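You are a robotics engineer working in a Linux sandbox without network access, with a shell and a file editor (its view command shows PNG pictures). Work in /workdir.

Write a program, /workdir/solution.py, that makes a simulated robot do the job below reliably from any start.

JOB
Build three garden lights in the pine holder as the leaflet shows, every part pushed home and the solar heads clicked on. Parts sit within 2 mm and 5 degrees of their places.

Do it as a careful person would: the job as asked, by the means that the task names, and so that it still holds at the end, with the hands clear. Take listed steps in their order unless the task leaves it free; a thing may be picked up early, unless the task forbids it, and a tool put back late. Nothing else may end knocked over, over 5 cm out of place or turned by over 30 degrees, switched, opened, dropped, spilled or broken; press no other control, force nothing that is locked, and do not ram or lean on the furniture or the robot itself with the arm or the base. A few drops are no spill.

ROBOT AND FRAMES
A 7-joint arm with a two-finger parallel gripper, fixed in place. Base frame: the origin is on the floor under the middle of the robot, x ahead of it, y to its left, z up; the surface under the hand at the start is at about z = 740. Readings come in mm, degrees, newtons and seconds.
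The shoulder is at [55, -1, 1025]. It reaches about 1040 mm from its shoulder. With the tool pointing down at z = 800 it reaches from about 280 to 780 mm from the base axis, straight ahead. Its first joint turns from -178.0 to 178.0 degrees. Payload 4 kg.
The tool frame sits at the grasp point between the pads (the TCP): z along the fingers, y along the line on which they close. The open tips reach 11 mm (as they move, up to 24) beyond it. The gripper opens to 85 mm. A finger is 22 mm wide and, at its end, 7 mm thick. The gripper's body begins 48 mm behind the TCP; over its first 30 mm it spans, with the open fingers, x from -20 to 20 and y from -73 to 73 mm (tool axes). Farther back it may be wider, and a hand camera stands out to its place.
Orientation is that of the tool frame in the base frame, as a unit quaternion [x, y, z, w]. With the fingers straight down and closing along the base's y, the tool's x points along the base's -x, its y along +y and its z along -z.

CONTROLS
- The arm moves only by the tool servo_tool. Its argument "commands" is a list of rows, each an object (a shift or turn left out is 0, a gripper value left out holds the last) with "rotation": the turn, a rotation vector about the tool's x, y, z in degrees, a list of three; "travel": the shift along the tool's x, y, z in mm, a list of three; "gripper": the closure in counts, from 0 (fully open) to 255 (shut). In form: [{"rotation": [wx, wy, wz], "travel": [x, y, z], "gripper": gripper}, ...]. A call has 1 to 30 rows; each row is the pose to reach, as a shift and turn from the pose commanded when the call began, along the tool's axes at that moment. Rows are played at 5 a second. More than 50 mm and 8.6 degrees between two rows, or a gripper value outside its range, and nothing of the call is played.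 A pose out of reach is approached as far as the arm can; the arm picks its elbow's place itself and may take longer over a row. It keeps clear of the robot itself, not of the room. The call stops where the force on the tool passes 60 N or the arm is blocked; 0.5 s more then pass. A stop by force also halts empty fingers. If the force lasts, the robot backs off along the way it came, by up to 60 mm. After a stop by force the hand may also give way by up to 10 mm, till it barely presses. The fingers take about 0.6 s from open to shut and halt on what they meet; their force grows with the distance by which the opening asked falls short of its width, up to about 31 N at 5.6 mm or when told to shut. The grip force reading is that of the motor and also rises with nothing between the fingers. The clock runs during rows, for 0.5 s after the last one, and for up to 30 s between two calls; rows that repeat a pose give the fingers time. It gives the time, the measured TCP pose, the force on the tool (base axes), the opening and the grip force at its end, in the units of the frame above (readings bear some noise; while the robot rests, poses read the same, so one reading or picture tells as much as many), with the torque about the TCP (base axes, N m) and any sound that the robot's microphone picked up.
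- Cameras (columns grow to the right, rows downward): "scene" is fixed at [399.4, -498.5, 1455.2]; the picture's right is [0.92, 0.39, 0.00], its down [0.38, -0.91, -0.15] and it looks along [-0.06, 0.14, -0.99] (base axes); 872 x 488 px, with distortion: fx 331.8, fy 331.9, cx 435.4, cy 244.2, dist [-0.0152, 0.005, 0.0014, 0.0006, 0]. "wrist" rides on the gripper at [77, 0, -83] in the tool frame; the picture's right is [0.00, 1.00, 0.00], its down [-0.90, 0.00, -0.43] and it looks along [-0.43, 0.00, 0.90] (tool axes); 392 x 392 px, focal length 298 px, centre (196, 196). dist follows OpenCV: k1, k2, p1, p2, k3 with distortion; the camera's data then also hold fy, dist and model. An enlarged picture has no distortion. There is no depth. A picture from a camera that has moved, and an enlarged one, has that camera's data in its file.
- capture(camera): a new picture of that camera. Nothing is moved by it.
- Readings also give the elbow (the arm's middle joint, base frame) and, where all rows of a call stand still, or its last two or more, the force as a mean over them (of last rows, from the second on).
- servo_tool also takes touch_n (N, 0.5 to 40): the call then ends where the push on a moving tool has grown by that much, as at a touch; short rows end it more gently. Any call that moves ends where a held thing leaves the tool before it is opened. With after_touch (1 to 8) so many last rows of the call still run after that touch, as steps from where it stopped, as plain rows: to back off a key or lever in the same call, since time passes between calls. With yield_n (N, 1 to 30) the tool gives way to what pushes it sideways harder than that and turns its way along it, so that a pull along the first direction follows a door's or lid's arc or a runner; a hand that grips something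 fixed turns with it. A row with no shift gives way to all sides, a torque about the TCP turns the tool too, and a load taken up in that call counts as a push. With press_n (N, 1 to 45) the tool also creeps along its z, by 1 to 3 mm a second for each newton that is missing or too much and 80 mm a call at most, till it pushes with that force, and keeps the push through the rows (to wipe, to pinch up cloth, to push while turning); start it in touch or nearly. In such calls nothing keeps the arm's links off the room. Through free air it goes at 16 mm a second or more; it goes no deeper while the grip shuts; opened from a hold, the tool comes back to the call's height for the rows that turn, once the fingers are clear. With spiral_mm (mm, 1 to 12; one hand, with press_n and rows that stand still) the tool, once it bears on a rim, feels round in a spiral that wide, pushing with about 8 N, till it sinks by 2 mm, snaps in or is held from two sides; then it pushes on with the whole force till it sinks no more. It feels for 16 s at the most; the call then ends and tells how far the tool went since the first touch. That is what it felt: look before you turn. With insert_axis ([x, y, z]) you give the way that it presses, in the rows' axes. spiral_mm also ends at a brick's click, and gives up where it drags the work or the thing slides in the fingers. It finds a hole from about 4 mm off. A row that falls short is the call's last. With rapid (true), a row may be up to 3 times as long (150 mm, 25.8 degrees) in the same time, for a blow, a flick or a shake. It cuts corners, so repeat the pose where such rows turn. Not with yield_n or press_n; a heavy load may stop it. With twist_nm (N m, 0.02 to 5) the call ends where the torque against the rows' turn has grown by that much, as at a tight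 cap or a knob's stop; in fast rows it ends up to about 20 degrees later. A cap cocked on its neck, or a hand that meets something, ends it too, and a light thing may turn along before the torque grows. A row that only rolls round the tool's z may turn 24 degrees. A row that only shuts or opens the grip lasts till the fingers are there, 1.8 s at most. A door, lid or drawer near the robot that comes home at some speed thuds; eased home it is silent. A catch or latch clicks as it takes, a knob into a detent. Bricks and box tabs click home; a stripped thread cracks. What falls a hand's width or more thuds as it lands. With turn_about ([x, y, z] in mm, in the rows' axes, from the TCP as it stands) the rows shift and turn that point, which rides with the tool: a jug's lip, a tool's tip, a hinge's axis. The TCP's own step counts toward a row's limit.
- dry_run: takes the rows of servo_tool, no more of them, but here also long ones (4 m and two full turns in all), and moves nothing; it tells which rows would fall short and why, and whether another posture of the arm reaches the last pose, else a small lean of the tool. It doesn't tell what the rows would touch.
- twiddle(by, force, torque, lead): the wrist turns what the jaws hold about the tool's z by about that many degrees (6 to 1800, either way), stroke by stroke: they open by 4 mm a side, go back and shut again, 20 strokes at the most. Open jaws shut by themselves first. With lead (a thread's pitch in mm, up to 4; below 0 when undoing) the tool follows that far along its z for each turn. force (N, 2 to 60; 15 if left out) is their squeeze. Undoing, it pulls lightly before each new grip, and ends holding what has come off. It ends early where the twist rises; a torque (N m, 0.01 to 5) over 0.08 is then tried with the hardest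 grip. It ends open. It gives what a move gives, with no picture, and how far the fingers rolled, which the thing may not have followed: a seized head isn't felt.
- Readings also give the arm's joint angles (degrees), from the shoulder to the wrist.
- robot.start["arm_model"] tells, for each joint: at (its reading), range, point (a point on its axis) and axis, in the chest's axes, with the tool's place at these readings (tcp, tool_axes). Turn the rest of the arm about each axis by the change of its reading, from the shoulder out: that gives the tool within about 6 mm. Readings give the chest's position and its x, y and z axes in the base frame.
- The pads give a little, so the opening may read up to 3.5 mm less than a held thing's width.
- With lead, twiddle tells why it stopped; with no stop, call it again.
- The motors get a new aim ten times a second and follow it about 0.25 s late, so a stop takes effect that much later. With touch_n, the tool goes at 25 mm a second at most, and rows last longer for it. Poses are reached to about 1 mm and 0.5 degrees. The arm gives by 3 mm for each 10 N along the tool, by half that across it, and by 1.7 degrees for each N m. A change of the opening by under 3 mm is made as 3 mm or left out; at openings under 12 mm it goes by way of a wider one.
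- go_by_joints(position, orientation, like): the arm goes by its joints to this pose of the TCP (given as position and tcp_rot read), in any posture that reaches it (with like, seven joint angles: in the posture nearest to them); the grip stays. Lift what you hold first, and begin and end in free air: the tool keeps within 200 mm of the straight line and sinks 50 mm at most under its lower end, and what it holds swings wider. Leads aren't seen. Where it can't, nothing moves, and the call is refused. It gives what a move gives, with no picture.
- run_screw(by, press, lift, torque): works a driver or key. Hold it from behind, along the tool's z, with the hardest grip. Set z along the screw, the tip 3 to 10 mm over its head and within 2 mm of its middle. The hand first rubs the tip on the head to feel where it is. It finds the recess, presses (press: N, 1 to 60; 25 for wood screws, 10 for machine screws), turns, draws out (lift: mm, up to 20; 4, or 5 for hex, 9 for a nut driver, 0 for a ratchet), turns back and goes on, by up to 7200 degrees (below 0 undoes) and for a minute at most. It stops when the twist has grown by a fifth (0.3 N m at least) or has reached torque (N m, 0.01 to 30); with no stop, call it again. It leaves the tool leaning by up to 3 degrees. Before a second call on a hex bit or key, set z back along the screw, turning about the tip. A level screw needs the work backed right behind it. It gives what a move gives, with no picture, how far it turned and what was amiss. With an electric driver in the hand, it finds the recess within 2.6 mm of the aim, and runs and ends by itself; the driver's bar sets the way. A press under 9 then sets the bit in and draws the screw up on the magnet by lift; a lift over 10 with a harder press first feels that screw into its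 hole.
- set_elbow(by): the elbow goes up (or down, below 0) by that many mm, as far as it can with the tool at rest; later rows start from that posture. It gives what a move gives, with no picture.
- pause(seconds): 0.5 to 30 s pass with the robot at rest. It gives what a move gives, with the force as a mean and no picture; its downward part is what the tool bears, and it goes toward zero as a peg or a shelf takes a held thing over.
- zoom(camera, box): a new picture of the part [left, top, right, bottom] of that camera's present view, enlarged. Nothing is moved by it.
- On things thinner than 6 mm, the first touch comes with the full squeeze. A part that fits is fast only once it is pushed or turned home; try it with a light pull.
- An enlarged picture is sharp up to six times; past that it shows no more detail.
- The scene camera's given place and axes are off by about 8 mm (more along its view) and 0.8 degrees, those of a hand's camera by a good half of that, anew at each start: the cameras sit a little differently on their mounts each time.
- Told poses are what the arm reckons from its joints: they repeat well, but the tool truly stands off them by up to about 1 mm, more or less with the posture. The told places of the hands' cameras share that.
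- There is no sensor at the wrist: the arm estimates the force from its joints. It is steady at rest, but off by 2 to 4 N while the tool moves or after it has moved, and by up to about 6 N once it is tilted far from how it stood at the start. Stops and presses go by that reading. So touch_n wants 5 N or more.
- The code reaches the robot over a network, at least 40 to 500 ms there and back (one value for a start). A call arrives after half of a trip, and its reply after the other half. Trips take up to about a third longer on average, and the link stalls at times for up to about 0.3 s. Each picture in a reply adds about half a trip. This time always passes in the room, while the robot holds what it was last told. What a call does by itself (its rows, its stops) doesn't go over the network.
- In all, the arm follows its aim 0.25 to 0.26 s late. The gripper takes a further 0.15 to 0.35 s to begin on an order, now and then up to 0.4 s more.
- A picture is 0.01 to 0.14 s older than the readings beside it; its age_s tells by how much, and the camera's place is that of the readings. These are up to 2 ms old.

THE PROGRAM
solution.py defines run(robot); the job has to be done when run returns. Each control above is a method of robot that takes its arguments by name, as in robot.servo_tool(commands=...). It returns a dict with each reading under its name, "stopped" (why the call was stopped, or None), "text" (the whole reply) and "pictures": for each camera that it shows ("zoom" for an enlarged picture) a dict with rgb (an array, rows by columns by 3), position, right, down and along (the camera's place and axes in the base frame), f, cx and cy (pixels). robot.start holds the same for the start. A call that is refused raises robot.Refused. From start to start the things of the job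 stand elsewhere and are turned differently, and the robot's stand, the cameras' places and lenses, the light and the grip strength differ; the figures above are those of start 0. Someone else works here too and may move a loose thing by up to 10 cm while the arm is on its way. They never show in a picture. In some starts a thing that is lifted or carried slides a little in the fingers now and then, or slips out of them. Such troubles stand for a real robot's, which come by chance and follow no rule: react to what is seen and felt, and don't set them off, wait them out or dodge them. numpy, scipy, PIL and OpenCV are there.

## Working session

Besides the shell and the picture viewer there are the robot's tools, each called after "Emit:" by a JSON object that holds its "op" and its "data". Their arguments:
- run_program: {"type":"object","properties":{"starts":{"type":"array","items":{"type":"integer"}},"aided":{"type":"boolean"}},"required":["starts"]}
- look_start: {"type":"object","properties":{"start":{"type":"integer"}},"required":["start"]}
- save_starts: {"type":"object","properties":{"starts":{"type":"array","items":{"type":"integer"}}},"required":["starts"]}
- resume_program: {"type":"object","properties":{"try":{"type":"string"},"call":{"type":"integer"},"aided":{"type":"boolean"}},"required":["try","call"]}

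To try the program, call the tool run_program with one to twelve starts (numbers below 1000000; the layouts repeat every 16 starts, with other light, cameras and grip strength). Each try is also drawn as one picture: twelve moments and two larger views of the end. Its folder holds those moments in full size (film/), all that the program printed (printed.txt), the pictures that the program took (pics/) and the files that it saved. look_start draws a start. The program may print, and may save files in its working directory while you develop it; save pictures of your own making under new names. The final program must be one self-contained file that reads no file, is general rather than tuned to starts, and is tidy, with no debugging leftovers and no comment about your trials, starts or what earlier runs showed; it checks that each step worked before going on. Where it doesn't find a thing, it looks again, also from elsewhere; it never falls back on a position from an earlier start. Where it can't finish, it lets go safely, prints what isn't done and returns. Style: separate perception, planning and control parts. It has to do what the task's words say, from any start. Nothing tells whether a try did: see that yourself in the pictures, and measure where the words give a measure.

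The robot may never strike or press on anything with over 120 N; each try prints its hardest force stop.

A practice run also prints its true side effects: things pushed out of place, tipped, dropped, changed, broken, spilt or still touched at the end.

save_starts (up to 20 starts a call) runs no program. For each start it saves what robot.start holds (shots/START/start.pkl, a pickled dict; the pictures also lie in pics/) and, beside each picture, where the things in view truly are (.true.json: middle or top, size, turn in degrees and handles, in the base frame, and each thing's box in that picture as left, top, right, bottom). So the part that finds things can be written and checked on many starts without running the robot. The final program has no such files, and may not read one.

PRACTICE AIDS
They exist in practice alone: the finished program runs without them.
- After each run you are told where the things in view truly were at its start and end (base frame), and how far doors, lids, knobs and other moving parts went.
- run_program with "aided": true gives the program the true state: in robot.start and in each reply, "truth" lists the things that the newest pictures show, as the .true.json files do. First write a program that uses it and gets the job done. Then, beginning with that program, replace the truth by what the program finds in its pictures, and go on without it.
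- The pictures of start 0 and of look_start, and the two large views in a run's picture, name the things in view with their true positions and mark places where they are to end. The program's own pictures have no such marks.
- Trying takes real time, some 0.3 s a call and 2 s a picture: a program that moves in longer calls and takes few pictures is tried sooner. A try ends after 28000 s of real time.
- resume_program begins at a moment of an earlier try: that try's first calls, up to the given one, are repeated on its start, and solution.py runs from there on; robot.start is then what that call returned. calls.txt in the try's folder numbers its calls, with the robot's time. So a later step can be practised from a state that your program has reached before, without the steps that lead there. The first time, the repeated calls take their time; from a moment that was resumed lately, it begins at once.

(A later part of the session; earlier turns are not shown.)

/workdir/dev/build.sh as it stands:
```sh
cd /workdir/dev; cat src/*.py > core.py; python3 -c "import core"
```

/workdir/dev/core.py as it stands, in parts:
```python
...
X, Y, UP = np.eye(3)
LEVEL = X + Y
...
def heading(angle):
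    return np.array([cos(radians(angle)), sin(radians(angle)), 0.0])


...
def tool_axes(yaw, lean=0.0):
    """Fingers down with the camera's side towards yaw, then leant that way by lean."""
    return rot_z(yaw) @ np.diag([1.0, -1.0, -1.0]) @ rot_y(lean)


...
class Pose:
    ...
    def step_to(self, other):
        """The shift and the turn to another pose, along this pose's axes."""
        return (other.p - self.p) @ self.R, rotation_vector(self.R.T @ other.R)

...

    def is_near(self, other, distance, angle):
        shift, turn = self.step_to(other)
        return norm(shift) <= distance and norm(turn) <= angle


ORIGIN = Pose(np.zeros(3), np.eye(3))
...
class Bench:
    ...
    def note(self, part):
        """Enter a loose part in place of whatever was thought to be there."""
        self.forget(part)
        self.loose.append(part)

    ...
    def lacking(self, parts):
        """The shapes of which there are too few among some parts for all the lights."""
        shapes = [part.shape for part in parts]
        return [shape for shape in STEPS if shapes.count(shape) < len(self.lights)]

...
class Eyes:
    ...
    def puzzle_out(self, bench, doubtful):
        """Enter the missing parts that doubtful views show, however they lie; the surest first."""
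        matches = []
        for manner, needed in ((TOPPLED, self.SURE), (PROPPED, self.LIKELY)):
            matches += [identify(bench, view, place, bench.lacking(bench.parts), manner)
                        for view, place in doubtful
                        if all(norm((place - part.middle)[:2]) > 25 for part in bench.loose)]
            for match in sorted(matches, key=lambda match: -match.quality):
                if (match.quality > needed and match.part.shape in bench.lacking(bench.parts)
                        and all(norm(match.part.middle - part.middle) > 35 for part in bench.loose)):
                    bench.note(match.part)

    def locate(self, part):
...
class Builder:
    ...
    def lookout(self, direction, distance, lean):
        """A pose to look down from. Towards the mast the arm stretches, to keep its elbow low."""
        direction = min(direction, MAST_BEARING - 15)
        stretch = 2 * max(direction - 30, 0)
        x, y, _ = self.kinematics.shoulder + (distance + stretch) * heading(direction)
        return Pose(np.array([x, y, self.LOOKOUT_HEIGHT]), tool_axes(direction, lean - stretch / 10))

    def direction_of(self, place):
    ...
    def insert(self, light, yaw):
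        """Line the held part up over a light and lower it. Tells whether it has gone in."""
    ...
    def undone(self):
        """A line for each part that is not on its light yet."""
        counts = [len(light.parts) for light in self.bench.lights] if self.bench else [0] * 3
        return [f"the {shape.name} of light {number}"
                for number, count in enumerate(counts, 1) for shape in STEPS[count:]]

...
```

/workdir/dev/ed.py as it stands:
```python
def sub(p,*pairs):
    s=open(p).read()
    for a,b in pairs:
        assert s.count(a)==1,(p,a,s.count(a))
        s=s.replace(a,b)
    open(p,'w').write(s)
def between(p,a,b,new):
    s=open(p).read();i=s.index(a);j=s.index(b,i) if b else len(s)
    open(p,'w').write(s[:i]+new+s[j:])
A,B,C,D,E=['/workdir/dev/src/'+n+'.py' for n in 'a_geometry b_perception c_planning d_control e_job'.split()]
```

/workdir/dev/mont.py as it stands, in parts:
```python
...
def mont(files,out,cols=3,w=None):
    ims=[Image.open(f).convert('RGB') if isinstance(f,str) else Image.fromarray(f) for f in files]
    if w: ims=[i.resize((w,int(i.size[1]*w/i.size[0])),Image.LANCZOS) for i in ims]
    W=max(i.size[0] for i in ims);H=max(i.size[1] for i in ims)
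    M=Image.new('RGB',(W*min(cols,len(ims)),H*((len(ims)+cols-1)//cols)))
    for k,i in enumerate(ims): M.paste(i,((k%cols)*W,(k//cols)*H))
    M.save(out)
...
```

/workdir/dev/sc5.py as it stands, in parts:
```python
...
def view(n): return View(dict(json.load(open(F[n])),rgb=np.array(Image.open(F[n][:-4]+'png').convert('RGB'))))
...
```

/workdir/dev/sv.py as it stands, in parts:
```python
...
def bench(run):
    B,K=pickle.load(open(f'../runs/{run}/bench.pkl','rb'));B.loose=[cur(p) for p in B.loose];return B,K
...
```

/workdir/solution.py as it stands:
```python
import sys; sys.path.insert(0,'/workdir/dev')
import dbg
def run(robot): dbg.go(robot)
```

```bash
cd /workdir/dev; cat > lint.py <<'E'
import ast,re,collections
s=open('core.py').read();t=ast.parse(s)
names=collections.Counter(re.findall(r'[A-Za-z_]\w*',re.sub(r'""".*?"""|#[^\n]*','',s,flags=re.S)))
d=set()
for n in ast.walk(t):
    if isinstance(n,(ast.FunctionDef,ast.ClassDef)): d.add(n.name)
    if isinstance(n,ast.Name) and isinstance(n.ctx,ast.Store): d.add(n.id)
    if isinstance(n,ast.Attribute) and isinstance(n.ctx,ast.Store): d.add(n.attr)
    if isinstance(n,ast.alias): d.add(n.asname or n.name)
    if isinstance(n,ast.arg): d.add(n.arg)
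print('unused',[x for x in d if names[x]<2])
for f in ast.walk(t):
    if isinstance(f,ast.FunctionDef):
        st={n.id for n in ast.walk(f) if isinstance(n,ast.Name) and isinstance(n.ctx,ast.Store)}|{a.arg for a in f.args.args}
        ld={n.id for n in ast.walk(f) if isinstance(n,ast.Name) and isinstance(n.ctx,ast.Load)}
        u=st-ld-{'_','self'}
        if u: print(f.name,u)
        if f.end_lineno-f.lineno>36: print('long',f.name,f.end_lineno-f.lineno)
for i,l in enumerate(s.split('\n'),1):
    if len(l)>100: print(i,len(l),l)
E
python3 lint.py
```

```text
unused ['is_near']
long calibrate 39
1041 102         """Enter the new parts in the present wide view. Gives the doubtful close views and places."""
1072 101                         and all(norm(match.part.middle - part.middle) > 35 for part in bench.loose)):
1799 101         return Pose(np.array([x, y, self.LOOKOUT_HEIGHT]), tool_axes(direction, lean - stretch / 10))
2139 101         print(f"Not done: {', '.join(self.undone())}." if self.undone() else "The lights are built.")
```

```bash
cd /workdir/dev; cat > /tmp/e.py <<'E'
import sys; sys.path.insert(0,'/workdir/dev')
from ed import *
sub(A,('''
    def is_near(self, other, distance, angle):
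        shift, turn = self.step_to(other)
        return norm(shift) <= distance and norm(turn) <= angle
''',''))
sub(B,('"""Enter the new parts in the present wide view. Gives the doubtful close views and places."""','"""Enter the new parts in the present wide view. Gives the doubtful views and places."""'),
('''                if (match.quality > needed and match.part.shape in bench.lacking(bench.parts)
                        and all(norm(match.part.middle - part.middle) > 35 for part in bench.loose)):
                    bench.note(match.part)
''','''                found = match.part
                if (match.quality > needed and found.shape in bench.lacking(bench.parts)
                        and all(norm(found.middle - part.middle) > 35 for part in bench.loose)):
                    bench.note(found)
'''))
sub(E,('''        x, y, _ = self.kinematics.shoulder + (distance + stretch) * heading(direction)
        return Pose(np.array([x, y, self.LOOKOUT_HEIGHT]), tool_axes(direction, lean - stretch / 10))
''','''        place = self.kinematics.shoulder * LEVEL + (distance + stretch) * heading(direction)
        return Pose(place + self.LOOKOUT_HEIGHT * UP, tool_axes(direction, lean - stretch / 10))
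'''),
('''        print(f"Not done: {', '.join(self.undone())}." if self.undone() else "The lights are built.")
''','''        undone = ", ".join(self.undone())
        print(f"Not done: {undone}." if undone else "The lights are built.")
'''))
E
python3 /tmp/e.py; ./build.sh; python3 lint.py; cp core.py ../solution.py; cd ..; python3 -c "import solution; print('ok')"; grep -n "open(\|sys\.\|pickle" solution.py
```

```text
unused []
long calibrate 39
ok
```

Emit:
{"op": "run_program", "data": {"starts": [106,107,108,109,110,111,112,114,115,117,119,120]}}

```text
start 106: the program ran to its end; ended at 1145 s after 736 calls; force stops 0; side effects: none; picture: runs/032_start106/film.png
truly, at the start (base frame, mm): ground spike middle [519.0, 367.0, 773.0], turned -84.0 degrees; steel stem middle [659.0, 381.0, 802.0], turned -84.0 degrees; reflector base middle [425.0, -194.0, 777.0], turned 158.0 degrees; ribbed lens middle [727.0, -344.0, 762.0], turned 92.0 degrees; ground spike middle [526.0, 297.0, 773.0], turned -84.0 degrees; steel stem middle [666.0, 311.0, 802.0], turned -84.0 degrees; reflector base middle [444.0, -474.0, 777.0], turned -50.0 degrees; ribbed lens middle [503.0, 35.0, 762.0], turned -34.0 degrees; ground spike middle [533.0, 228.0, 773.0], turned -84.0 degrees; steel stem middle [673.0, 241.0, 802.0], turned -84.0 degrees; reflector base middle [560.0, -273.0, 777.0], turned 55.0 degrees; ribbed lens middle [490.0, -388.0, 762.0], turned -121.0 degrees; solar head middle [528.0, -61.0, 750.0], turned 38.0 degrees; solar head middle [508.0, -177.0, 750.0], turned -175.0 degrees; solar head middle [555.0, -516.0, 750.0], turned 113.0 degrees; parts board middle [581.0, 303.0, 756.0], turned -84.0 degrees
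truly, at the end (base frame, mm): ground spike middle [604.0, 110.0, 794.0], turned 124.0 degrees; steel stem middle [604.0, 110.0, 870.0], turned -96.0 degrees; reflector base middle [605.0, 0.0, 935.0], turned -171.0 degrees; ribbed lens middle [605.0, -110.0, 963.0], turned 107.0 degrees; ground spike middle [605.0, 0.0, 794.0], turned -12.0 degrees; steel stem middle [605.0, 0.0, 870.0], turned -109.0 degrees; reflector base middle [605.0, -110.0, 935.0], turned -19.0 degrees; ribbed lens middle [605.0, 110.0, 964.0], turned -152.0 degrees; ground spike middle [605.0, -110.0, 794.0], turned -29.0 degrees; steel stem middle [605.0, -110.0, 870.0], turned -125.0 degrees; reflector base middle [605.0, 110.0, 935.0], turned 102.0 degrees; ribbed lens middle [605.0, 0.0, 963.0], turned -75.0 degrees; solar head middle [605.0, 110.0, 990.0], turned 90.0 degrees; solar head middle [605.0, 0.0, 990.0], turned -90.0 degrees; solar head middle [605.0, -110.0, 990.0], turned 90.0 degrees
The lights are built.

start 107: the program ran to its end; ended at 1288 s after 721 calls; force stops 0; side effects: none; picture: runs/032_start107/film.png
truly, at the start (base frame, mm): ground spike middle [462.0, 560.0, 773.0], turned -88.0 degrees; steel stem middle [602.0, 564.0, 802.0], turned -88.0 degrees; reflector base middle [616.0, 118.0, 777.0], turned 120.0 degrees; ribbed lens middle [383.0, -290.0, 762.0], turned 122.0 degrees; ground spike middle [464.0, 490.0, 773.0], turned -88.0 degrees; steel stem middle [604.0, 494.0, 802.0], turned -88.0 degrees; reflector base middle [761.0, -43.0, 777.0], turned 178.0 degrees; ribbed lens middle [500.0, -205.0, 762.0], turned 95.0 degrees; ground spike middle [466.0, 420.0, 773.0], turned -88.0 degrees; steel stem middle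 [607.0, 424.0, 802.0], turned -88.0 degrees; reflector base middle [688.0, -163.0, 777.0], turned 86.0 degrees; ribbed lens middle [482.0, -297.0, 762.0], turned 121.0 degrees; solar head middle [525.0, -91.0, 750.0], turned 97.0 degrees; solar head middle [459.0, 11.0, 750.0], turned 161.0 degrees; solar head middle [364.0, -157.0, 750.0], turned -108.0 degrees; dish block middle [600.0, -170.0, 751.0], turned -90.0 degrees
truly, at the end (base frame, mm): ground spike middle [555.0, 40.0, 794.0], turned 123.0 degrees; steel stem middle [554.0, 260.0, 870.0], turned -105.0 degrees; reflector base middle [554.0, 260.0, 935.0], turned 178.0 degrees; ribbed lens middle [555.0, 260.0, 963.0], turned -165.0 degrees; ground spike middle [555.0, 150.0, 794.0], turned -143.0 degrees; steel stem middle [555.0, 150.0, 870.0], turned -118.0 degrees; reflector base middle [555.0, 40.0, 935.0], turned 178.0 degrees; ribbed lens middle [555.0, 150.0, 964.0], turned 141.0 degrees; ground spike middle [554.0, 260.0, 794.0], turned 99.0 degrees; steel stem middle [555.0, 40.0, 870.0], turned -134.0 degrees; reflector base middle [555.0, 150.0, 935.0], turned 118.0 degrees; ribbed lens middle [555.0, 40.0, 963.0], turned 151.0 degrees; solar head middle [555.0, 40.0, 990.0], turned 90.0 degrees; solar head middle [555.0, 260.0, 990.0], turned -90.0 degrees; solar head middle [555.0, 150.0, 990.0], turned -90.0 degrees
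The lights are built.

start 108: the program ran to its end; ended at 1209 s after 697 calls; force stops 0; side effects: none; picture: runs/032_start108/film.png
truly, at the start (base frame, mm): ground spike middle [476.0, 398.0, 773.0], turned -86.0 degrees; steel stem middle [616.0, 409.0, 802.0], turned -86.0 degrees; reflector base middle [630.0, 31.0, 777.0], turned 164.0 degrees; ribbed lens middle [381.0, -276.0, 762.0], turned -162.0 degrees; ground spike middle [481.0, 328.0, 773.0], turned -86.0 degrees; steel stem middle [621.0, 339.0, 802.0], turned -86.0 degrees; reflector base middle [618.0, -119.0, 777.0], turned 36.0 degrees; ribbed lens middle [747.0, -233.0, 762.0], turned 132.0 degrees; ground spike middle [487.0, 258.0, 773.0], turned -86.0 degrees; steel stem middle [627.0, 269.0, 802.0], turned -86.0 degrees; reflector base middle [477.0, -300.0, 777.0], turned 9.0 degrees; ribbed lens middle [529.0, -434.0, 762.0], turned 82.0 degrees; solar head middle [361.0, -22.0, 750.0], turned -159.0 degrees; solar head middle [426.0, -526.0, 750.0], turned 40.0 degrees; solar head middle [420.0, -136.0, 750.0], turned 90.0 degrees; parts board middle [536.0, 333.0, 756.0], turned -86.0 degrees
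truly, at the end (base frame, mm): ground spike middle [555.0, 0.0, 794.0], turned 55.0 degrees; steel stem middle [556.0, 110.0, 870.0], turned -99.0 degrees; reflector base middle [555.0, 0.0, 935.0], turned 165.0 degrees; ribbed lens middle [556.0, 110.0, 963.0], turned -102.0 degrees; steel stem middle [555.0, -110.0, 870.0], turned -130.0 degrees; reflector base middle [556.0, 110.0, 935.0], turned 51.0 degrees; ribbed lens middle [555.0, -110.0, 963.0], turned 132.0 degrees; ground spike middle [555.0, -110.0, 794.0], turned -46.0 degrees; steel stem middle [555.0, 0.0, 870.0], turned -114.0 degrees; reflector base middle [555.0, -110.0, 935.0], turned 25.0 degrees; ribbed lens middle [556.0, 0.0, 963.0], turned 97.0 degrees; solar head middle [555.0, -110.0, 990.0], turned -90.0 degrees; solar head middle [556.0, 110.0, 990.0], turned 90.0 degrees; solar head middle [556.0, 0.0, 990.0], turned 90.0 degrees
The lights are built.

start 109: the program ran to its end; ended at 1042 s after 715 calls; force stops 0; side effects: none; picture: runs/032_start109/film.png
truly, at the start (base frame, mm): ground spike middle [529.0, -71.0, 773.0], turned -137.0 degrees; steel stem middle [624.0, -175.0, 802.0], turned -137.0 degrees; reflector base middle [226.0, -481.0, 777.0], turned 102.0 degrees; ribbed lens middle [-1.0, -727.0, 762.0], turned 107.0 degrees; ground spike middle [477.0, -119.0, 773.0], turned -137.0 degrees; steel stem middle [572.0, -222.0, 802.0], turned -137.0 degrees; reflector base middle [331.0, -734.0, 777.0], turned 46.0 degrees; ribbed lens middle [180.0, -391.0, 762.0], turned 143.0 degrees; ground spike middle [425.0, -166.0, 773.0], turned -137.0 degrees; steel stem middle [520.0, -270.0, 802.0], turned -137.0 degrees; reflector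 base middle [7.0, -592.0, 777.0], turned -155.0 degrees; ribbed lens middle [326.0, -618.0, 762.0], turned -45.0 degrees; solar head middle [408.0, -568.0, 750.0], turned 68.0 degrees; solar head middle [-126.0, -709.0, 750.0], turned 129.0 degrees; solar head middle [95.0, -453.0, 750.0], turned 108.0 degrees; dish block middle [128.0, -721.0, 751.0], turned -135.0 degrees
truly, at the end (base frame, mm): ground spike middle [245.0, -540.0, 794.0], turned 54.0 degrees; steel stem middle [245.0, -540.0, 870.0], turned 162.0 degrees; reflector base middle [400.0, -386.0, 935.0], turned -120.0 degrees; ribbed lens middle [245.0, -540.0, 963.0], turned 122.0 degrees; ground spike middle [322.0, -462.0, 794.0], turned -12.0 degrees; steel stem middle [322.0, -462.0, 870.0], turned 176.0 degrees; reflector base middle [245.0, -540.0, 935.0], turned 30.0 degrees; ribbed lens middle [399.0, -386.0, 964.0], turned 177.0 degrees; ground spike middle [400.0, -386.0, 794.0], turned 27.0 degrees; steel stem middle [400.0, -386.0, 870.0], turned -148.0 degrees; reflector base middle [322.0, -462.0, 935.0], turned -125.0 degrees; ribbed lens middle [322.0, -463.0, 963.0], turned -45.0 degrees; solar head middle [399.0, -386.0, 990.0], turned 45.0 degrees; solar head middle [245.0, -540.0, 990.0], turned -135.0 degrees; solar head middle [322.0, -463.0, 990.0], turned -135.0 degrees
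The lights are built.

start 110: the program ran to its end; ended at 1218 s after 802 calls; force stops 0; side effects: none; picture: runs/032_start110/film.png
truly, at the start (base frame, mm): ground spike middle [701.0, 3.0, 773.0], turned -153.0 degrees; steel stem middle [766.0, -121.0, 802.0], turned -153.0 degrees; reflector base middle [481.0, -607.0, 777.0], turned -27.0 degrees; ribbed lens middle [100.0, -615.0, 762.0], turned -119.0 degrees; ground spike middle [639.0, -29.0, 773.0], turned -153.0 degrees; steel stem middle [704.0, -154.0, 802.0], turned -153.0 degrees; reflector base middle [383.0, -315.0, 777.0], turned -32.0 degrees; ribbed lens middle [294.0, -273.0, 762.0], turned 6.0 degrees; ground spike middle [577.0, -61.0, 773.0], turned -153.0 degrees; steel stem middle [642.0, -186.0, 802.0], turned -153.0 degrees; reflector base middle [168.0, -708.0, 777.0], turned -136.0 degrees; ribbed lens middle [224.0, -442.0, 762.0], turned -39.0 degrees; solar head middle [93.0, -442.0, 750.0], turned -28.0 degrees; solar head middle [64.0, -705.0, 750.0], turned 127.0 degrees; solar head middle [176.0, -329.0, 750.0], turned 163.0 degrees; parts board middle [664.0, -78.0, 756.0], turned -153.0 degrees
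truly, at the end (base frame, mm): ground spike middle [350.0, -435.0, 794.0], turned 38.0 degrees; steel stem middle [505.0, -279.0, 870.0], turned -167.0 degrees; reflector base middle [350.0, -435.0, 935.0], turned -30.0 degrees; ribbed lens middle [505.0, -279.0, 963.0], turned -60.0 degrees; ground spike middle [427.0, -357.0, 794.0], turned 77.0 degrees; steel stem middle [350.0, -435.0, 870.0], turned 161.0 degrees; reflector base middle [505.0, -279.0, 935.0], turned 27.0 degrees; ribbed lens middle [427.0, -357.0, 963.0], turned 3.0 degrees; steel stem middle [427.0, -357.0, 870.0], turned 176.0 degrees; reflector base middle [427.0, -357.0, 935.0], turned -109.0 degrees; ribbed lens middle [350.0, -435.0, 963.0], turned -42.0 degrees; solar head middle [505.0, -279.0, 990.0], turned 45.0 degrees; solar head middle [350.0, -435.0, 990.0], turned -135.0 degrees; solar head middle [427.0, -357.0, 990.0], turned -135.0 degrees
The lights are built.

start 111: the program ran to its end; ended at 1021 s after 703 calls; force stops 0; side effects: none; picture: runs/032_start111/film.png
truly, at the start (base frame, mm): ground spike middle [400.0, 231.0, 773.0], turned -71.0 degrees; steel stem middle [532.0, 277.0, 802.0], turned -71.0 degrees; reflector base middle [450.0, -459.0, 777.0], turned -55.0 degrees; ribbed lens middle [373.0, -324.0, 762.0], turned -7.0 degrees; ground spike middle [423.0, 165.0, 773.0], turned -71.0 degrees; steel stem middle [556.0, 211.0, 802.0], turned -71.0 degrees; reflector base middle [474.0, -217.0, 777.0], turned 38.0 degrees; ribbed lens middle [377.0, -201.0, 762.0], turned 138.0 degrees; ground spike middle [447.0, 99.0, 773.0], turned -71.0 degrees; steel stem middle [579.0, 145.0, 802.0], turned -71.0 degrees; reflector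 base middle [729.0, -459.0, 777.0], turned -120.0 degrees; ribbed lens middle [493.0, -297.0, 762.0], turned 79.0 degrees; solar head middle [518.0, -613.0, 750.0], turned -68.0 degrees; solar head middle [648.0, -162.0, 750.0], turned -124.0 degrees; solar head middle [755.0, -346.0, 750.0], turned 47.0 degrees; parts board middle [476.0, 183.0, 756.0], turned -71.0 degrees
truly, at the end (base frame, mm): ground spike middle [556.0, -260.0, 794.0], turned -26.0 degrees; steel stem middle [556.0, -260.0, 870.0], turned -137.0 degrees; reflector base middle [555.0, -150.0, 935.0], turned -20.0 degrees; ribbed lens middle [555.0, -150.0, 964.0], turned 28.0 degrees; ground spike middle [555.0, -150.0, 794.0], turned -28.0 degrees; steel stem middle [555.0, -39.0, 870.0], turned -104.0 degrees; reflector base middle [555.0, -39.0, 935.0], turned 23.0 degrees; ribbed lens middle [556.0, -260.0, 963.0], turned 136.0 degrees; ground spike middle [555.0, -39.0, 794.0], turned 14.0 degrees; steel stem middle [555.0, -150.0, 870.0], turned -64.0 degrees; reflector base middle [556.0, -260.0, 935.0], turned -137.0 degrees; ribbed lens middle [555.0, -39.0, 963.0], turned -174.0 degrees; solar head middle [555.0, -150.0, 990.0], turned -91.0 degrees; solar head middle [556.0, -39.0, 990.0], turned -90.0 degrees; solar head middle [556.0, -260.0, 990.0], turned 91.0 degrees
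Setback: the solar head is not between the fingers.
The lights are built.

start 112: the program ran to its end; ended at 1237 s after 744 calls; force stops 0; side effects: none; picture: runs/032_start112/film.png
truly, at the start (base frame, mm): ground spike middle [599.0, -77.0, 773.0], turned -121.0 degrees; steel stem middle [720.0, -150.0, 802.0], turned -121.0 degrees; reflector base middle [213.0, -381.0, 777.0], turned 116.0 degrees; ribbed lens middle [137.0, -705.0, 762.0], turned 10.0 degrees; ground spike middle [563.0, -137.0, 773.0], turned -121.0 degrees; steel stem middle [684.0, -210.0, 802.0], turned -121.0 degrees; reflector base middle [70.0, -815.0, 777.0], turned -115.0 degrees; ribbed lens middle [314.0, -446.0, 762.0], turned -134.0 degrees; ground spike middle [527.0, -198.0, 773.0], turned -121.0 degrees; steel stem middle [648.0, -270.0, 802.0], turned -121.0 degrees; reflector base middle [425.0, -699.0, 777.0], turned 94.0 degrees; ribbed lens middle [139.0, -522.0, 762.0], turned 150.0 degrees; solar head middle [419.0, -289.0, 750.0], turned -151.0 degrees; solar head middle [-57.0, -720.0, 750.0], turned -79.0 degrees; solar head middle [65.0, -610.0, 750.0], turned 93.0 degrees
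truly, at the end (base frame, mm): ground spike middle [470.0, -385.0, 794.0], turned -56.0 degrees; steel stem middle [314.0, -541.0, 870.0], turned 180.0 degrees; reflector base middle [470.0, -385.0, 935.0], turned 146.0 degrees; ribbed lens middle [314.0, -541.0, 963.0], turned 41.0 degrees; ground spike middle [392.0, -463.0, 794.0], turned -76.0 degrees; steel stem middle [392.0, -463.0, 870.0], turned 179.0 degrees; reflector base middle [314.0, -541.0, 935.0], turned -13.0 degrees; ribbed lens middle [470.0, -385.0, 963.0], turned -44.0 degrees; ground spike middle [314.0, -541.0, 794.0], turned 126.0 degrees; steel stem middle [470.0, -385.0, 870.0], turned -136.0 degrees; reflector base middle [392.0, -463.0, 935.0], turned 109.0 degrees; ribbed lens middle [392.0, -463.0, 963.0], turned 165.0 degrees; solar head middle [470.0, -385.0, 990.0], turned -135.0 degrees; solar head middle [314.0, -541.0, 990.0], turned 45.0 degrees; solar head middle [392.0, -463.0, 990.0], turned 45.0 degrees
The lights are built.

start 114: the program ran to its end; ended at 1198 s after 779 calls; force stops 0; side effects: none; picture: runs/032_start114/film.png
truly, at the start (base frame, mm): ground spike middle [515.0, -60.0, 773.0], turned -122.0 degrees; steel stem middle [635.0, -134.0, 802.0], turned -122.0 degrees; reflector base middle [169.0, -534.0, 777.0], turned 80.0 degrees; ribbed lens middle [191.0, -318.0, 762.0], turned 32.0 degrees; ground spike middle [479.0, -119.0, 773.0], turned -122.0 degrees; steel stem middle [598.0, -193.0, 802.0], turned -122.0 degrees; reflector base middle [409.0, -657.0, 777.0], turned -66.0 degrees; ribbed lens middle [99.0, -414.0, 762.0], turned 20.0 degrees; ground spike middle [442.0, -179.0, 773.0], turned -122.0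 degrees; steel stem middle [561.0, -253.0, 802.0], turned -122.0 degrees; reflector base middle [238.0, -716.0, 777.0], turned 109.0 degrees; ribbed lens middle [-82.0, -606.0, 762.0], turned 149.0 degrees; solar head middle [264.0, -370.0, 750.0], turned -145.0 degrees; solar head middle [34.0, -504.0, 750.0], turned 159.0 degrees; solar head middle [-90.0, -718.0, 750.0], turned -26.0 degrees; parts board middle [526.0, -148.0, 756.0], turned -122.0 degrees
truly, at the end (base frame, mm): ground spike middle [244.0, -540.0, 794.0], turned -91.0 degrees; steel stem middle [244.0, -540.0, 870.0], turned 162.0 degrees; reflector base middle [399.0, -385.0, 935.0], turned -114.0 degrees; ribbed lens middle [244.0, -541.0, 963.0], turned 32.0 degrees; ground spike middle [399.0, -385.0, 794.0], turned 15.0 degrees; steel stem middle [322.0, -464.0, 870.0], turned 176.0 degrees; reflector base middle [244.0, -540.0, 935.0], turned -96.0 degrees; ribbed lens middle [322.0, -464.0, 964.0], turned 46.0 degrees; ground spike middle [322.0, -464.0, 794.0], turned -75.0 degrees; steel stem middle [399.0, -385.0, 870.0], turned -136.0 degrees; reflector base middle [322.0, -464.0, 935.0], turned 121.0 degrees; ribbed lens middle [399.0, -385.0, 963.0], turned -150.0 degrees; solar head middle [399.0, -385.0, 990.0], turned -135.0 degrees; solar head middle [322.0, -464.0, 990.0], turned -136.0 degrees; solar head middle [244.0, -541.0, 990.0], turned 45.0 degrees
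Setback: the solar head is not between the fingers.
Setback: the arm could not rise.
The lights are built.

start 115: the program ran to its end; ended at 1236 s after 779 calls; force stops 0; side effects: none; picture: runs/032_start115/film.png
truly, at the start (base frame, mm): ground spike middle [665.0, -54.0, 773.0], turned -130.0 degrees; steel stem middle [773.0, -143.0, 802.0], turned -130.0 degrees; reflector base middle [306.0, -323.0, 777.0], turned -126.0 degrees; ribbed lens middle [271.0, -460.0, 762.0], turned -127.0 degrees; ground spike middle [620.0, -108.0, 773.0], turned -130.0 degrees; steel stem middle [729.0, -197.0, 802.0], turned -130.0 degrees; reflector base middle [297.0, -784.0, 777.0], turned 73.0 degrees; ribbed lens middle [179.0, -431.0, 762.0], turned -133.0 degrees; ground spike middle [576.0, -162.0, 773.0], turned -130.0 degrees; steel stem middle [684.0, -251.0, 802.0], turned -130.0 degrees; reflector base middle [244.0, -570.0, 777.0], turned 133.0 degrees; ribbed lens middle [113.0, -608.0, 762.0], turned 13.0 degrees; solar head middle [549.0, -541.0, 750.0], turned 11.0 degrees; solar head middle [455.0, -589.0, 750.0], turned -29.0 degrees; solar head middle [62.0, -703.0, 750.0], turned 170.0 degrees; parts board middle [663.0, -143.0, 756.0], turned -130.0 degrees
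truly, at the end (base frame, mm): ground spike middle [506.0, -350.0, 794.0], turned 85.0 degrees; steel stem middle [506.0, -350.0, 870.0], turned -158.0 degrees; reflector base middle [506.0, -351.0, 935.0], turned -113.0 degrees; ribbed lens middle [506.0, -351.0, 963.0], turned 36.0 degrees; steel stem middle [428.0, -428.0, 870.0], turned -151.0 degrees; reflector base middle [351.0, -505.0, 935.0], turned 149.0 degrees; ribbed lens middle [351.0, -505.0, 963.0], turned -104.0 degrees; ground spike middle [351.0, -505.0, 794.0], turned 133.0 degrees; steel stem middle [351.0, -505.0, 870.0], turned -172.0 degrees; reflector base middle [428.0, -428.0, 935.0], turned 148.0 degrees; ribbed lens middle [428.0, -428.0, 963.0], turned 60.0 degrees; solar head middle [428.0, -428.0, 990.0], turned 46.0 degrees; solar head middle [351.0, -505.0, 990.0], turned 46.0 degrees; solar head middle [506.0, -351.0, 990.0], turned -135.0 degrees
Setback: the arm could not rise.
Setback: the ribbed lens is not between the fingers.
The lights are built.

start 117: the program ran to its end; ended at 1056 s after 552 calls; force stops 0; side effects: none; picture: runs/032_start117/film.png
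truly, at the start (base frame, mm): ground spike middle [504.0, 363.0, 773.0], turned -91.0 degrees; steel stem middle [644.0, 360.0, 802.0], turned -91.0 degrees; reflector base middle [824.0, -370.0, 777.0], turned 107.0 degrees; ribbed lens middle [424.0, -227.0, 762.0], turned -75.0 degrees; ground spike middle [502.0, 293.0, 773.0], turned -91.0 degrees; steel stem middle [642.0, 290.0, 802.0], turned -91.0 degrees; reflector base middle [663.0, -121.0, 777.0], turned 126.0 degrees; ribbed lens middle [549.0, -91.0, 762.0], turned 11.0 degrees; ground spike middle [500.0, 223.0, 773.0], turned -91.0 degrees; steel stem middle [641.0, 220.0, 802.0], turned -91.0 degrees; reflector base middle [564.0, -322.0, 777.0], turned 12.0 degrees; ribbed lens middle [543.0, -205.0, 762.0], turned -166.0 degrees; solar head middle [423.0, -426.0, 750.0], turned -134.0 degrees; solar head middle [543.0, -527.0, 750.0], turned 91.0 degrees; solar head middle [447.0, -107.0, 750.0], turned 64.0 degrees; dish block middle [650.0, -370.0, 751.0], turned -90.0 degrees
truly, at the end (base frame, mm): ground spike middle [605.0, -160.0, 794.0], turned 90.0 degrees; steel stem middle [605.0, 59.0, 870.0], turned -122.0 degrees; reflector base middle [605.0, -51.0, 935.0], turned 137.0 degrees; ribbed lens middle [424.0, -227.0, 762.0], turned -75.0 degrees; ground spike middle [605.0, -51.0, 794.0], turned 60.0 degrees; steel stem middle [605.0, -160.0, 870.0], turned -137.0 degrees; reflector base middle [605.0, 59.0, 935.0], turned 111.0 degrees; ribbed lens middle [549.0, -91.0, 762.0], turned 11.0 degrees; ground spike middle [604.0, 59.0, 794.0], turned -149.0 degrees; steel stem middle [605.0, -51.0, 870.0], turned -106.0 degrees; reflector base middle [600.0, -233.0, 763.0],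 turned -5.0 degrees; ribbed lens middle [543.0, -205.0, 762.0], turned -166.0 degrees; solar head middle [423.0, -426.0, 750.0], turned -134.0 degrees; solar head middle [543.0, -527.0, 750.0], turned 91.0 degrees; solar head middle [447.0, -107.0, 750.0], turned 64.0 degrees
Setback: the reflector base is not where it was.
Setback: the fingers met something beside the reflector base.
Setback: the fingers met something beside the reflector base.
Setback: the fingers met something beside the reflector base.
Setback: the fingers met something beside the reflector base.
Setback: the fingers met something beside the reflector base.
Setback: the fingers met something beside the reflector base.
Setback: the fingers met something beside the reflector base.
Not done: the reflector base of light 1, the ribbed lens of light 1, the solar head of light 1, the ribbed lens of light 2, the solar head of light 2, the ribbed lens of light 3, the solar head of light 3.

start 119: the program ran to its end; ended at 1228 s after 590 calls; force stops 0; side effects: none; picture: runs/032_start119/film.png
truly, at the start (base frame, mm): ground spike middle [552.0, -194.0, 773.0], turned -124.0 degrees; steel stem middle [669.0, -271.0, 802.0], turned -124.0 degrees; reflector base middle [33.0, -841.0, 777.0], turned -105.0 degrees; ribbed lens middle [275.0, -410.0, 762.0], turned 161.0 degrees; ground spike middle [513.0, -252.0, 773.0], turned -124.0 degrees; steel stem middle [630.0, -330.0, 802.0], turned -124.0 degrees; reflector base middle [338.0, -672.0, 777.0], turned 21.0 degrees; ribbed lens middle [171.0, -625.0, 762.0], turned -165.0 degrees; ground spike middle [475.0, -310.0, 773.0], turned -124.0 degrees; steel stem middle [592.0, -388.0, 802.0], turned -124.0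 degrees; reflector base middle [375.0, -863.0, 777.0], turned -92.0 degrees; ribbed lens middle [188.0, -449.0, 762.0], turned 114.0 degrees; solar head middle [67.0, -648.0, 750.0], turned 38.0 degrees; solar head middle [131.0, -705.0, 750.0], turned 134.0 degrees; solar head middle [-45.0, -733.0, 750.0], turned 179.0 degrees
truly, at the end (base frame, mm): steel stem middle [393.0, -534.0, 870.0], turned 176.0 degrees; ribbed lens middle [275.0, -410.0, 762.0], turned 161.0 degrees; ground spike middle [315.0, -611.0, 794.0], turned 102.0 degrees; steel stem middle [470.0, -456.0, 870.0], turned -139.0 degrees; reflector base middle [470.0, -456.0, 935.0], turned 54.0 degrees; ribbed lens middle [171.0, -625.0, 762.0], turned -165.0 degrees; ground spike middle [470.0, -456.0, 794.0], turned 124.0 degrees; steel stem middle [315.0, -611.0, 870.0], turned -168.0 degrees; reflector base middle [393.0, -534.0, 935.0], turned -17.0 degrees; ribbed lens middle [188.0, -449.0, 762.0], turned 114.0 degrees; solar head middle [67.0, -648.0, 750.0], turned 38.0 degrees; solar head middle [131.0, -705.0, 750.0], turned 134.0 degrees; solar head middle [-45.0, -733.0, 750.0], turned 179.0 degrees
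Setback: the arm was stopped on its way.
Setback: no reflector base could be gripped.
Setback: no reflector base could be gripped.
Setback: no reflector base could be gripped.
Setback: no reflector base could be gripped.
Setback: no reflector base could be gripped.
Setback: no reflector base could be gripped.
Setback: no reflector base could be gripped.
Not done: the reflector base of light 1, the ribbed lens of light 1, the solar head of light 1, the ribbed lens of light 2, the solar head of light 2, the ribbed lens of light 3, the solar head of light 3.

start 120: the program ran to its end; ended at 1390 s after 753 calls; force stops 0; side effects: none; picture: runs/032_start120/film.png
truly, at the start (base frame, mm): ground spike middle [546.0, -98.0, 773.0], turned -119.0 degrees; steel stem middle [668.0, -167.0, 802.0], turned -119.0 degrees; reflector base middle [351.0, -289.0, 777.0], turned 68.0 degrees; ribbed lens middle [494.0, -534.0, 762.0], turned -141.0 degrees; ground spike middle [511.0, -159.0, 773.0], turned -119.0 degrees; steel stem middle [634.0, -228.0, 802.0], turned -119.0 degrees; reflector base middle [97.0, -838.0, 777.0], turned 38.0 degrees; ribbed lens middle [236.0, -328.0, 762.0], turned -70.0 degrees; ground spike middle [477.0, -220.0, 773.0], turned -119.0 degrees; steel stem middle [600.0, -289.0, 802.0], turned -119.0 degrees; reflector base middle [213.0, -777.0, 764.0], turned 118.0 degrees; ribbed lens middle [492.0, -743.0, 762.0], turned 154.0 degrees; solar head middle [257.0, -439.0, 750.0], turned 37.0 degrees; solar head middle [76.0, -620.0, 750.0], turned -119.0 degrees; solar head middle [-33.0, -747.0, 750.0], turned -61.0 degrees; parts board middle [560.0, -186.0, 756.0], turned -119.0 degrees
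truly, at the end (base frame, mm): ground spike middle [428.0, -427.0, 794.0], turned 146.0 degrees; steel stem middle [350.0, -506.0, 870.0], turned -178.0 degrees; reflector base middle [505.0, -350.0, 935.0], turned 66.0 degrees; ribbed lens middle [428.0, -427.0, 963.0], turned -143.0 degrees; ground spike middle [350.0, -506.0, 794.0], turned 125.0 degrees; steel stem middle [428.0, -427.0, 870.0], turned -165.0 degrees; reflector base middle [428.0, -427.0, 935.0], turned 82.0 degrees; ribbed lens middle [505.0, -350.0, 963.0], turned -59.0 degrees; ground spike middle [505.0, -350.0, 794.0], turned -43.0 degrees; steel stem middle [505.0, -350.0, 870.0], turned -135.0 degrees; reflector base middle [350.0, -506.0, 935.0], turned -50.0 degrees; ribbed lens middle [350.0, -506.0, 963.0], turned 156.0 degrees; solar head middle [428.0, -427.0, 990.0], turned 45.0 degrees; solar head middle [505.0, -350.0, 990.0], turned -135.0 degrees; solar head middle [350.0, -506.0, 990.0], turned 45.0 degrees
The lights are built.
```

```bash
cd /workdir/dev; cp core.py keep/core_032.py; ls ../runs/032_start117 ../runs/032_start117/film; ls ../runs/032_start117/pics | wc -l; ls ../runs/032_start117/pics | grep png | tail -30 | tr '\n' ' '; echo; ls ../runs/032_start119/pics | grep png | tail -150 | tr '\n' ' '
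```

```text
../runs/032_start117:
calls.txt
film
film.png
pics
printed.txt
solution.py

../runs/032_start117/film:
00_0s.png
01_34s.png
02_80s.png
03_122s.png
04_176s.png
05_247s.png
06_347s.png
07_482s.png
08_669s.png
09_785s.png
10_918s.png
11_1056s.png
230
476_zoom.png 491_wrist.png 492_zoom.png 493_zoom.png 494_zoom.png 499_zoom.png 512_wrist.png 513_zoom.png 515_zoom.png 516_zoom.png 520_zoom.png 534_wrist.png 535_zoom.png 536_zoom.png 537_zoom.png 541_zoom.png 557_wrist.png 558_zoom.png 559_zoom.png 560_zoom.png 564_zoom.png 580_wrist.png 581_zoom.png 582_zoom.png 583_zoom.png 587_zoom.png 603_wrist.png 604_zoom.png 605_zoom.png 606_zoom.png 
000_scene.png 000_wrist.png 001_scene.png 006_wrist.png 010_wrist.png 014_wrist.png 017_wrist.png 021_wrist.png 026_wrist.png 030_wrist.png 034_wrist.png 039_wrist.png 040_zoom.png 042_zoom.png 043_zoom.png 044_zoom.png 045_zoom.png 046_zoom.png 047_zoom.png 051_wrist.png 052_zoom.png 053_zoom.png 054_zoom.png 055_zoom.png 059_wrist.png 060_zoom.png 061_zoom.png 062_zoom.png 064_zoom.png 068_wrist.png 069_zoom.png 070_zoom.png 071_zoom.png 075_wrist.png 082_zoom.png 092_zoom.png 097_zoom.png 105_zoom.png 123_zoom.png 138_zoom.png 142_zoom.png 154_zoom.png 167_zoom.png 179_zoom.png 191_zoom.png 196_zoom.png 211_zoom.png 224_zoom.png 237_zoom.png 249_zoom.png 253_zoom.png 266_zoom.png 278_zoom.png 281_zoom.png 293_zoom.png 297_zoom.png 302_zoom.png 327_zoom.png 330_zoom.png 341_zoom.png 346_zoom.png 351_zoom.png 375_zoom.png 378_zoom.png 390_zoom.png 394_zoom.png 399_zoom.png 423_zoom.png 427_zoom.png 439_zoom.png 443_zoom.png 450_wrist.png 451_zoom.png 456_wrist.png 457_zoom.png 458_zoom.png 459_zoom.png 460_zoom.png 463_wrist.png 464_zoom.png 465_zoom.png 466_zoom.png 470_wrist.png 471_zoom.png 474_wrist.png 475_zoom.png 478_wrist.png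 482_zoom.png 494_zoom.png 498_zoom.png 505_zoom.png 528_zoom.png 534_zoom.png 535_zoom.png 538_zoom.png 549_zoom.png 553_zoom.png 558_zoom.png 582_zoom.png 588_zoom.png 589_zoom.png 595_wrist.png 599_wrist.png 600_zoom.png 601_zoom.png 602_zoom.png 603_zoom.png 606_wrist.png 607_zoom.png 608_zoom.png 612_wrist.png 613_zoom.png 614_zoom.png 617_wrist.png 620_wrist.png 625_wrist.png 629_wrist.png 633_wrist.png 637_wrist.png 642_wrist.png 646_wrist.png 
```

View /workdir/runs/032_start117/film.png

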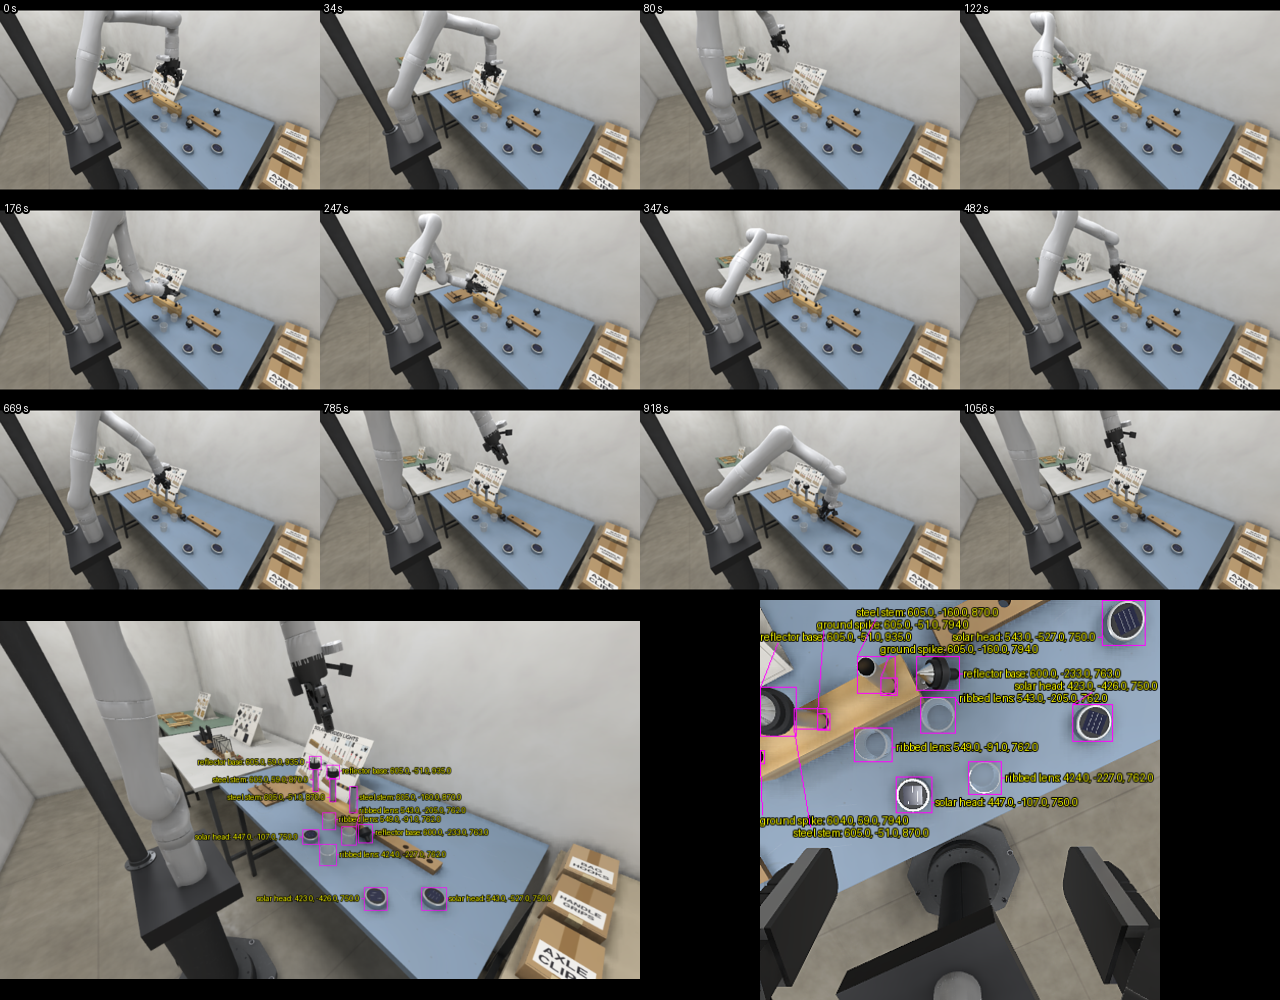

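View /workdir/runs/032_start119/film.png

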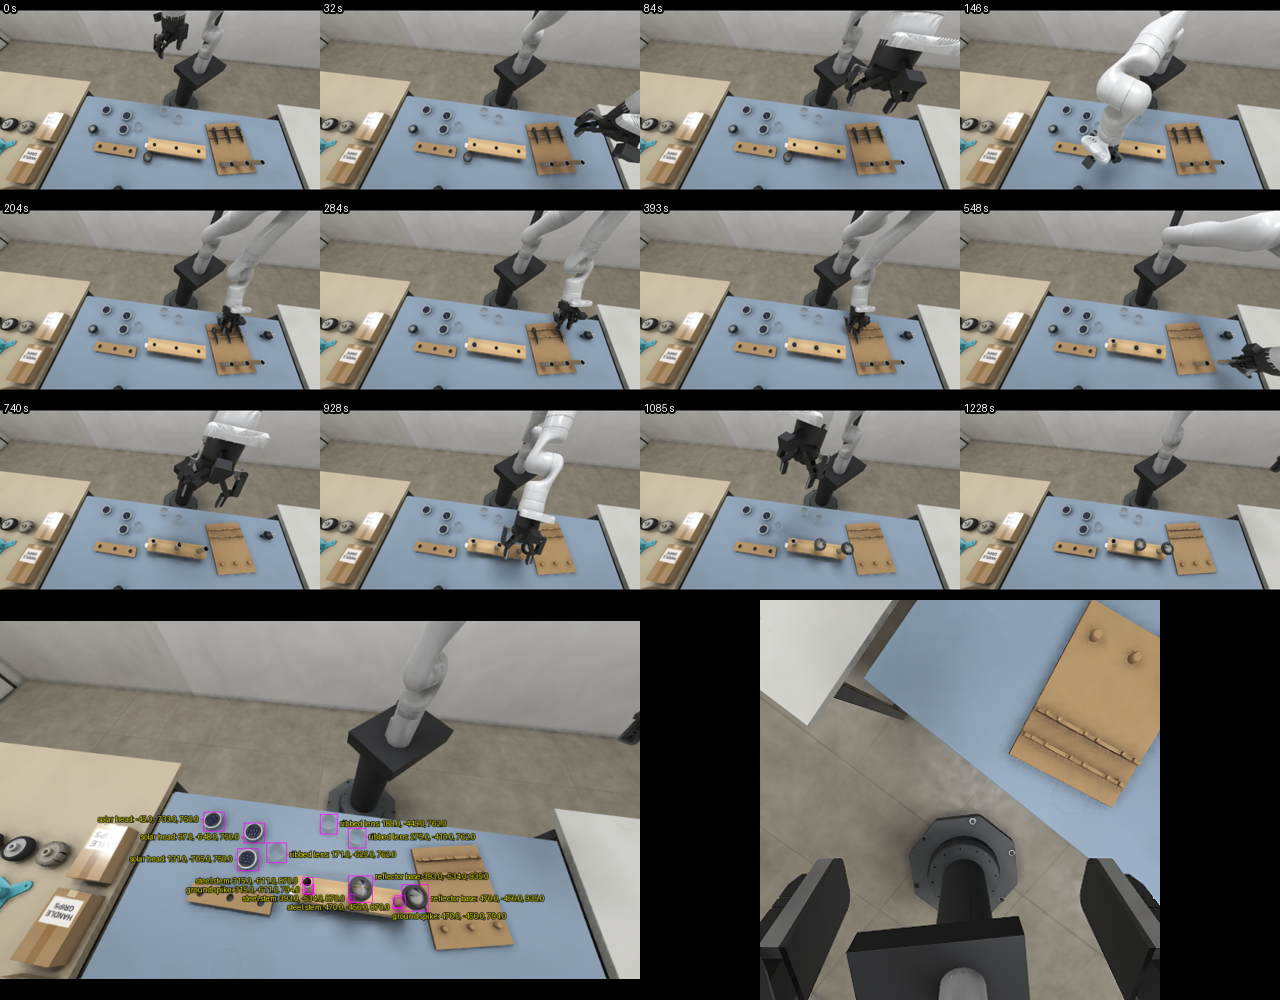

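```bash
cd /workdir/dev; cat mont.py; cat > pm.py <<'E'
import sys,glob,cv2,numpy as np
from PIL import Image
from mont import mont
run=sys.argv[1];ims=[]
for n in sys.argv[3:]:
    f=glob.glob(f'/workdir/runs/{run}/pics/{int(n):03d}_*.png')[0]
    im=cv2.resize(np.array(Image.open(f).convert('RGB')),(392,392),interpolation=cv2.INTER_AREA);cv2.putText(im,n,(4,20),0,.7,(255,255,0),2);ims.append(im)
mont(ims,'/tmp/m.png',int(sys.argv[2]))
E
rm -f /tmp/m.png; python3 pm.py 032_start117 3 491 492 493 494 499 520; sed -n '430,470p' ../runs/032_start117/calls.txt | tr '\n' ';'
```

```text
import sys
from PIL import Image
def mont(files,out,cols=3,w=None):
    ims=[Image.open(f).convert('RGB') if isinstance(f,str) else Image.fromarray(f) for f in files]
    if w: ims=[i.resize((w,int(i.size[1]*w/i.size[0])),Image.LANCZOS) for i in ims]
    W=max(i.size[0] for i in ims);H=max(i.size[1] for i in ims)
    M=Image.new('RGB',(W*min(cols,len(ims)),H*((len(ims)+cols-1)//cols)))
    for k,i in enumerate(ims): M.paste(i,((k%cols)*W,(k//cols)*H))
    M.save(out)
if __name__=='__main__':
    mont(sys.argv[3:],'/tmp/m.png',int(sys.argv[1]),int(sys.argv[2]))
430 753.6 s servo_tool;431 754.9 s pause;432 756.0 s servo_tool;433 757.2 s pause;434 758.4 s servo_tool;435 759.6 s pause;436 761.2 s servo_tool;437 762.5 s pause;438 764.6 s servo_tool;439 769.3 s go_by_joints;440 771.6 s servo_tool;441 772.8 s pause;442 773.1 s capture;443 773.7 s zoom;444 781.1 s zoom;445 785.4 s zoom;446 798.9 s servo_tool;447 803.6 s go_by_joints;448 804.8 s pause;449 805.1 s zoom;450 807.0 s servo_tool;451 808.2 s pause;452 809.4 s servo_tool;453 810.6 s pause;454 811.8 s servo_tool;455 813.0 s pause;456 814.7 s servo_tool;457 815.9 s pause;458 818.2 s servo_tool;459 822.9 s go_by_joints;460 825.1 s servo_tool;461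 826.3 s pause;462 826.6 s capture;463 827.1 s zoom;464 834.6 s zoom;465 838.7 s zoom;466 853.2 s servo_tool;467 857.8 s go_by_joints;468 859.0 s pause;469 859.2 s zoom;470 861.2 s servo_tool;
```

View /tmp/m.png

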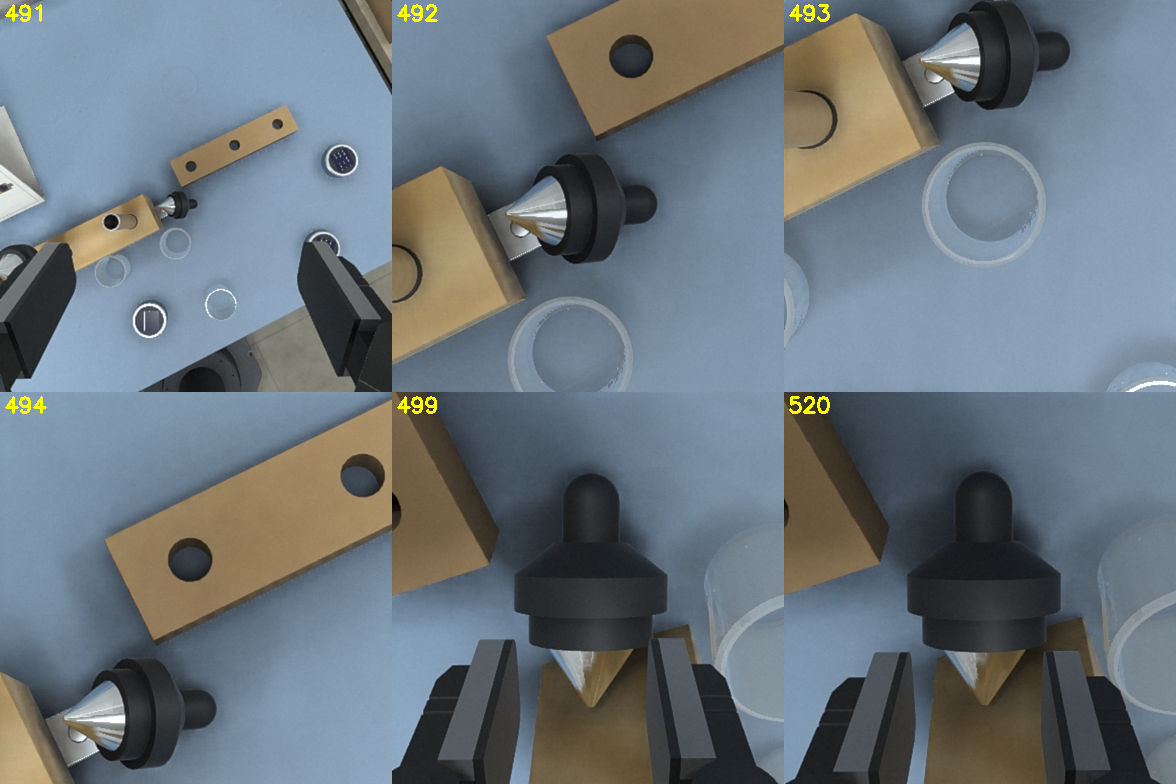

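```bash
cd /workdir/dev; cat wrap_n.py; cat > wrap_p.py <<'E'
def run(robot):
    s=robot.start
    print({k:v for k,v in s.items() if k not in('pictures','truth','text','chest axes')})
    r=robot.capture(camera='wrist');print([t for t in r.get('truth',[]) if 'refl' in str(t)][:3])
    robot.capture(camera='scene')
E
cp wrap_p.py ../solution.py; rm -f /tmp/m.png; python3 pm.py 032_start119 4 450 451 456 457 458 459 460 463 464 465 466 471
```

```text
import sys; sys.path.insert(0,'/workdir/dev')
import dbg,core
def run(robot):
    u=core.Builder.undone
    core.Builder.undone=lambda s:[x for x in u(s) if 'spike' in x]
    dbg.go(robot)
```

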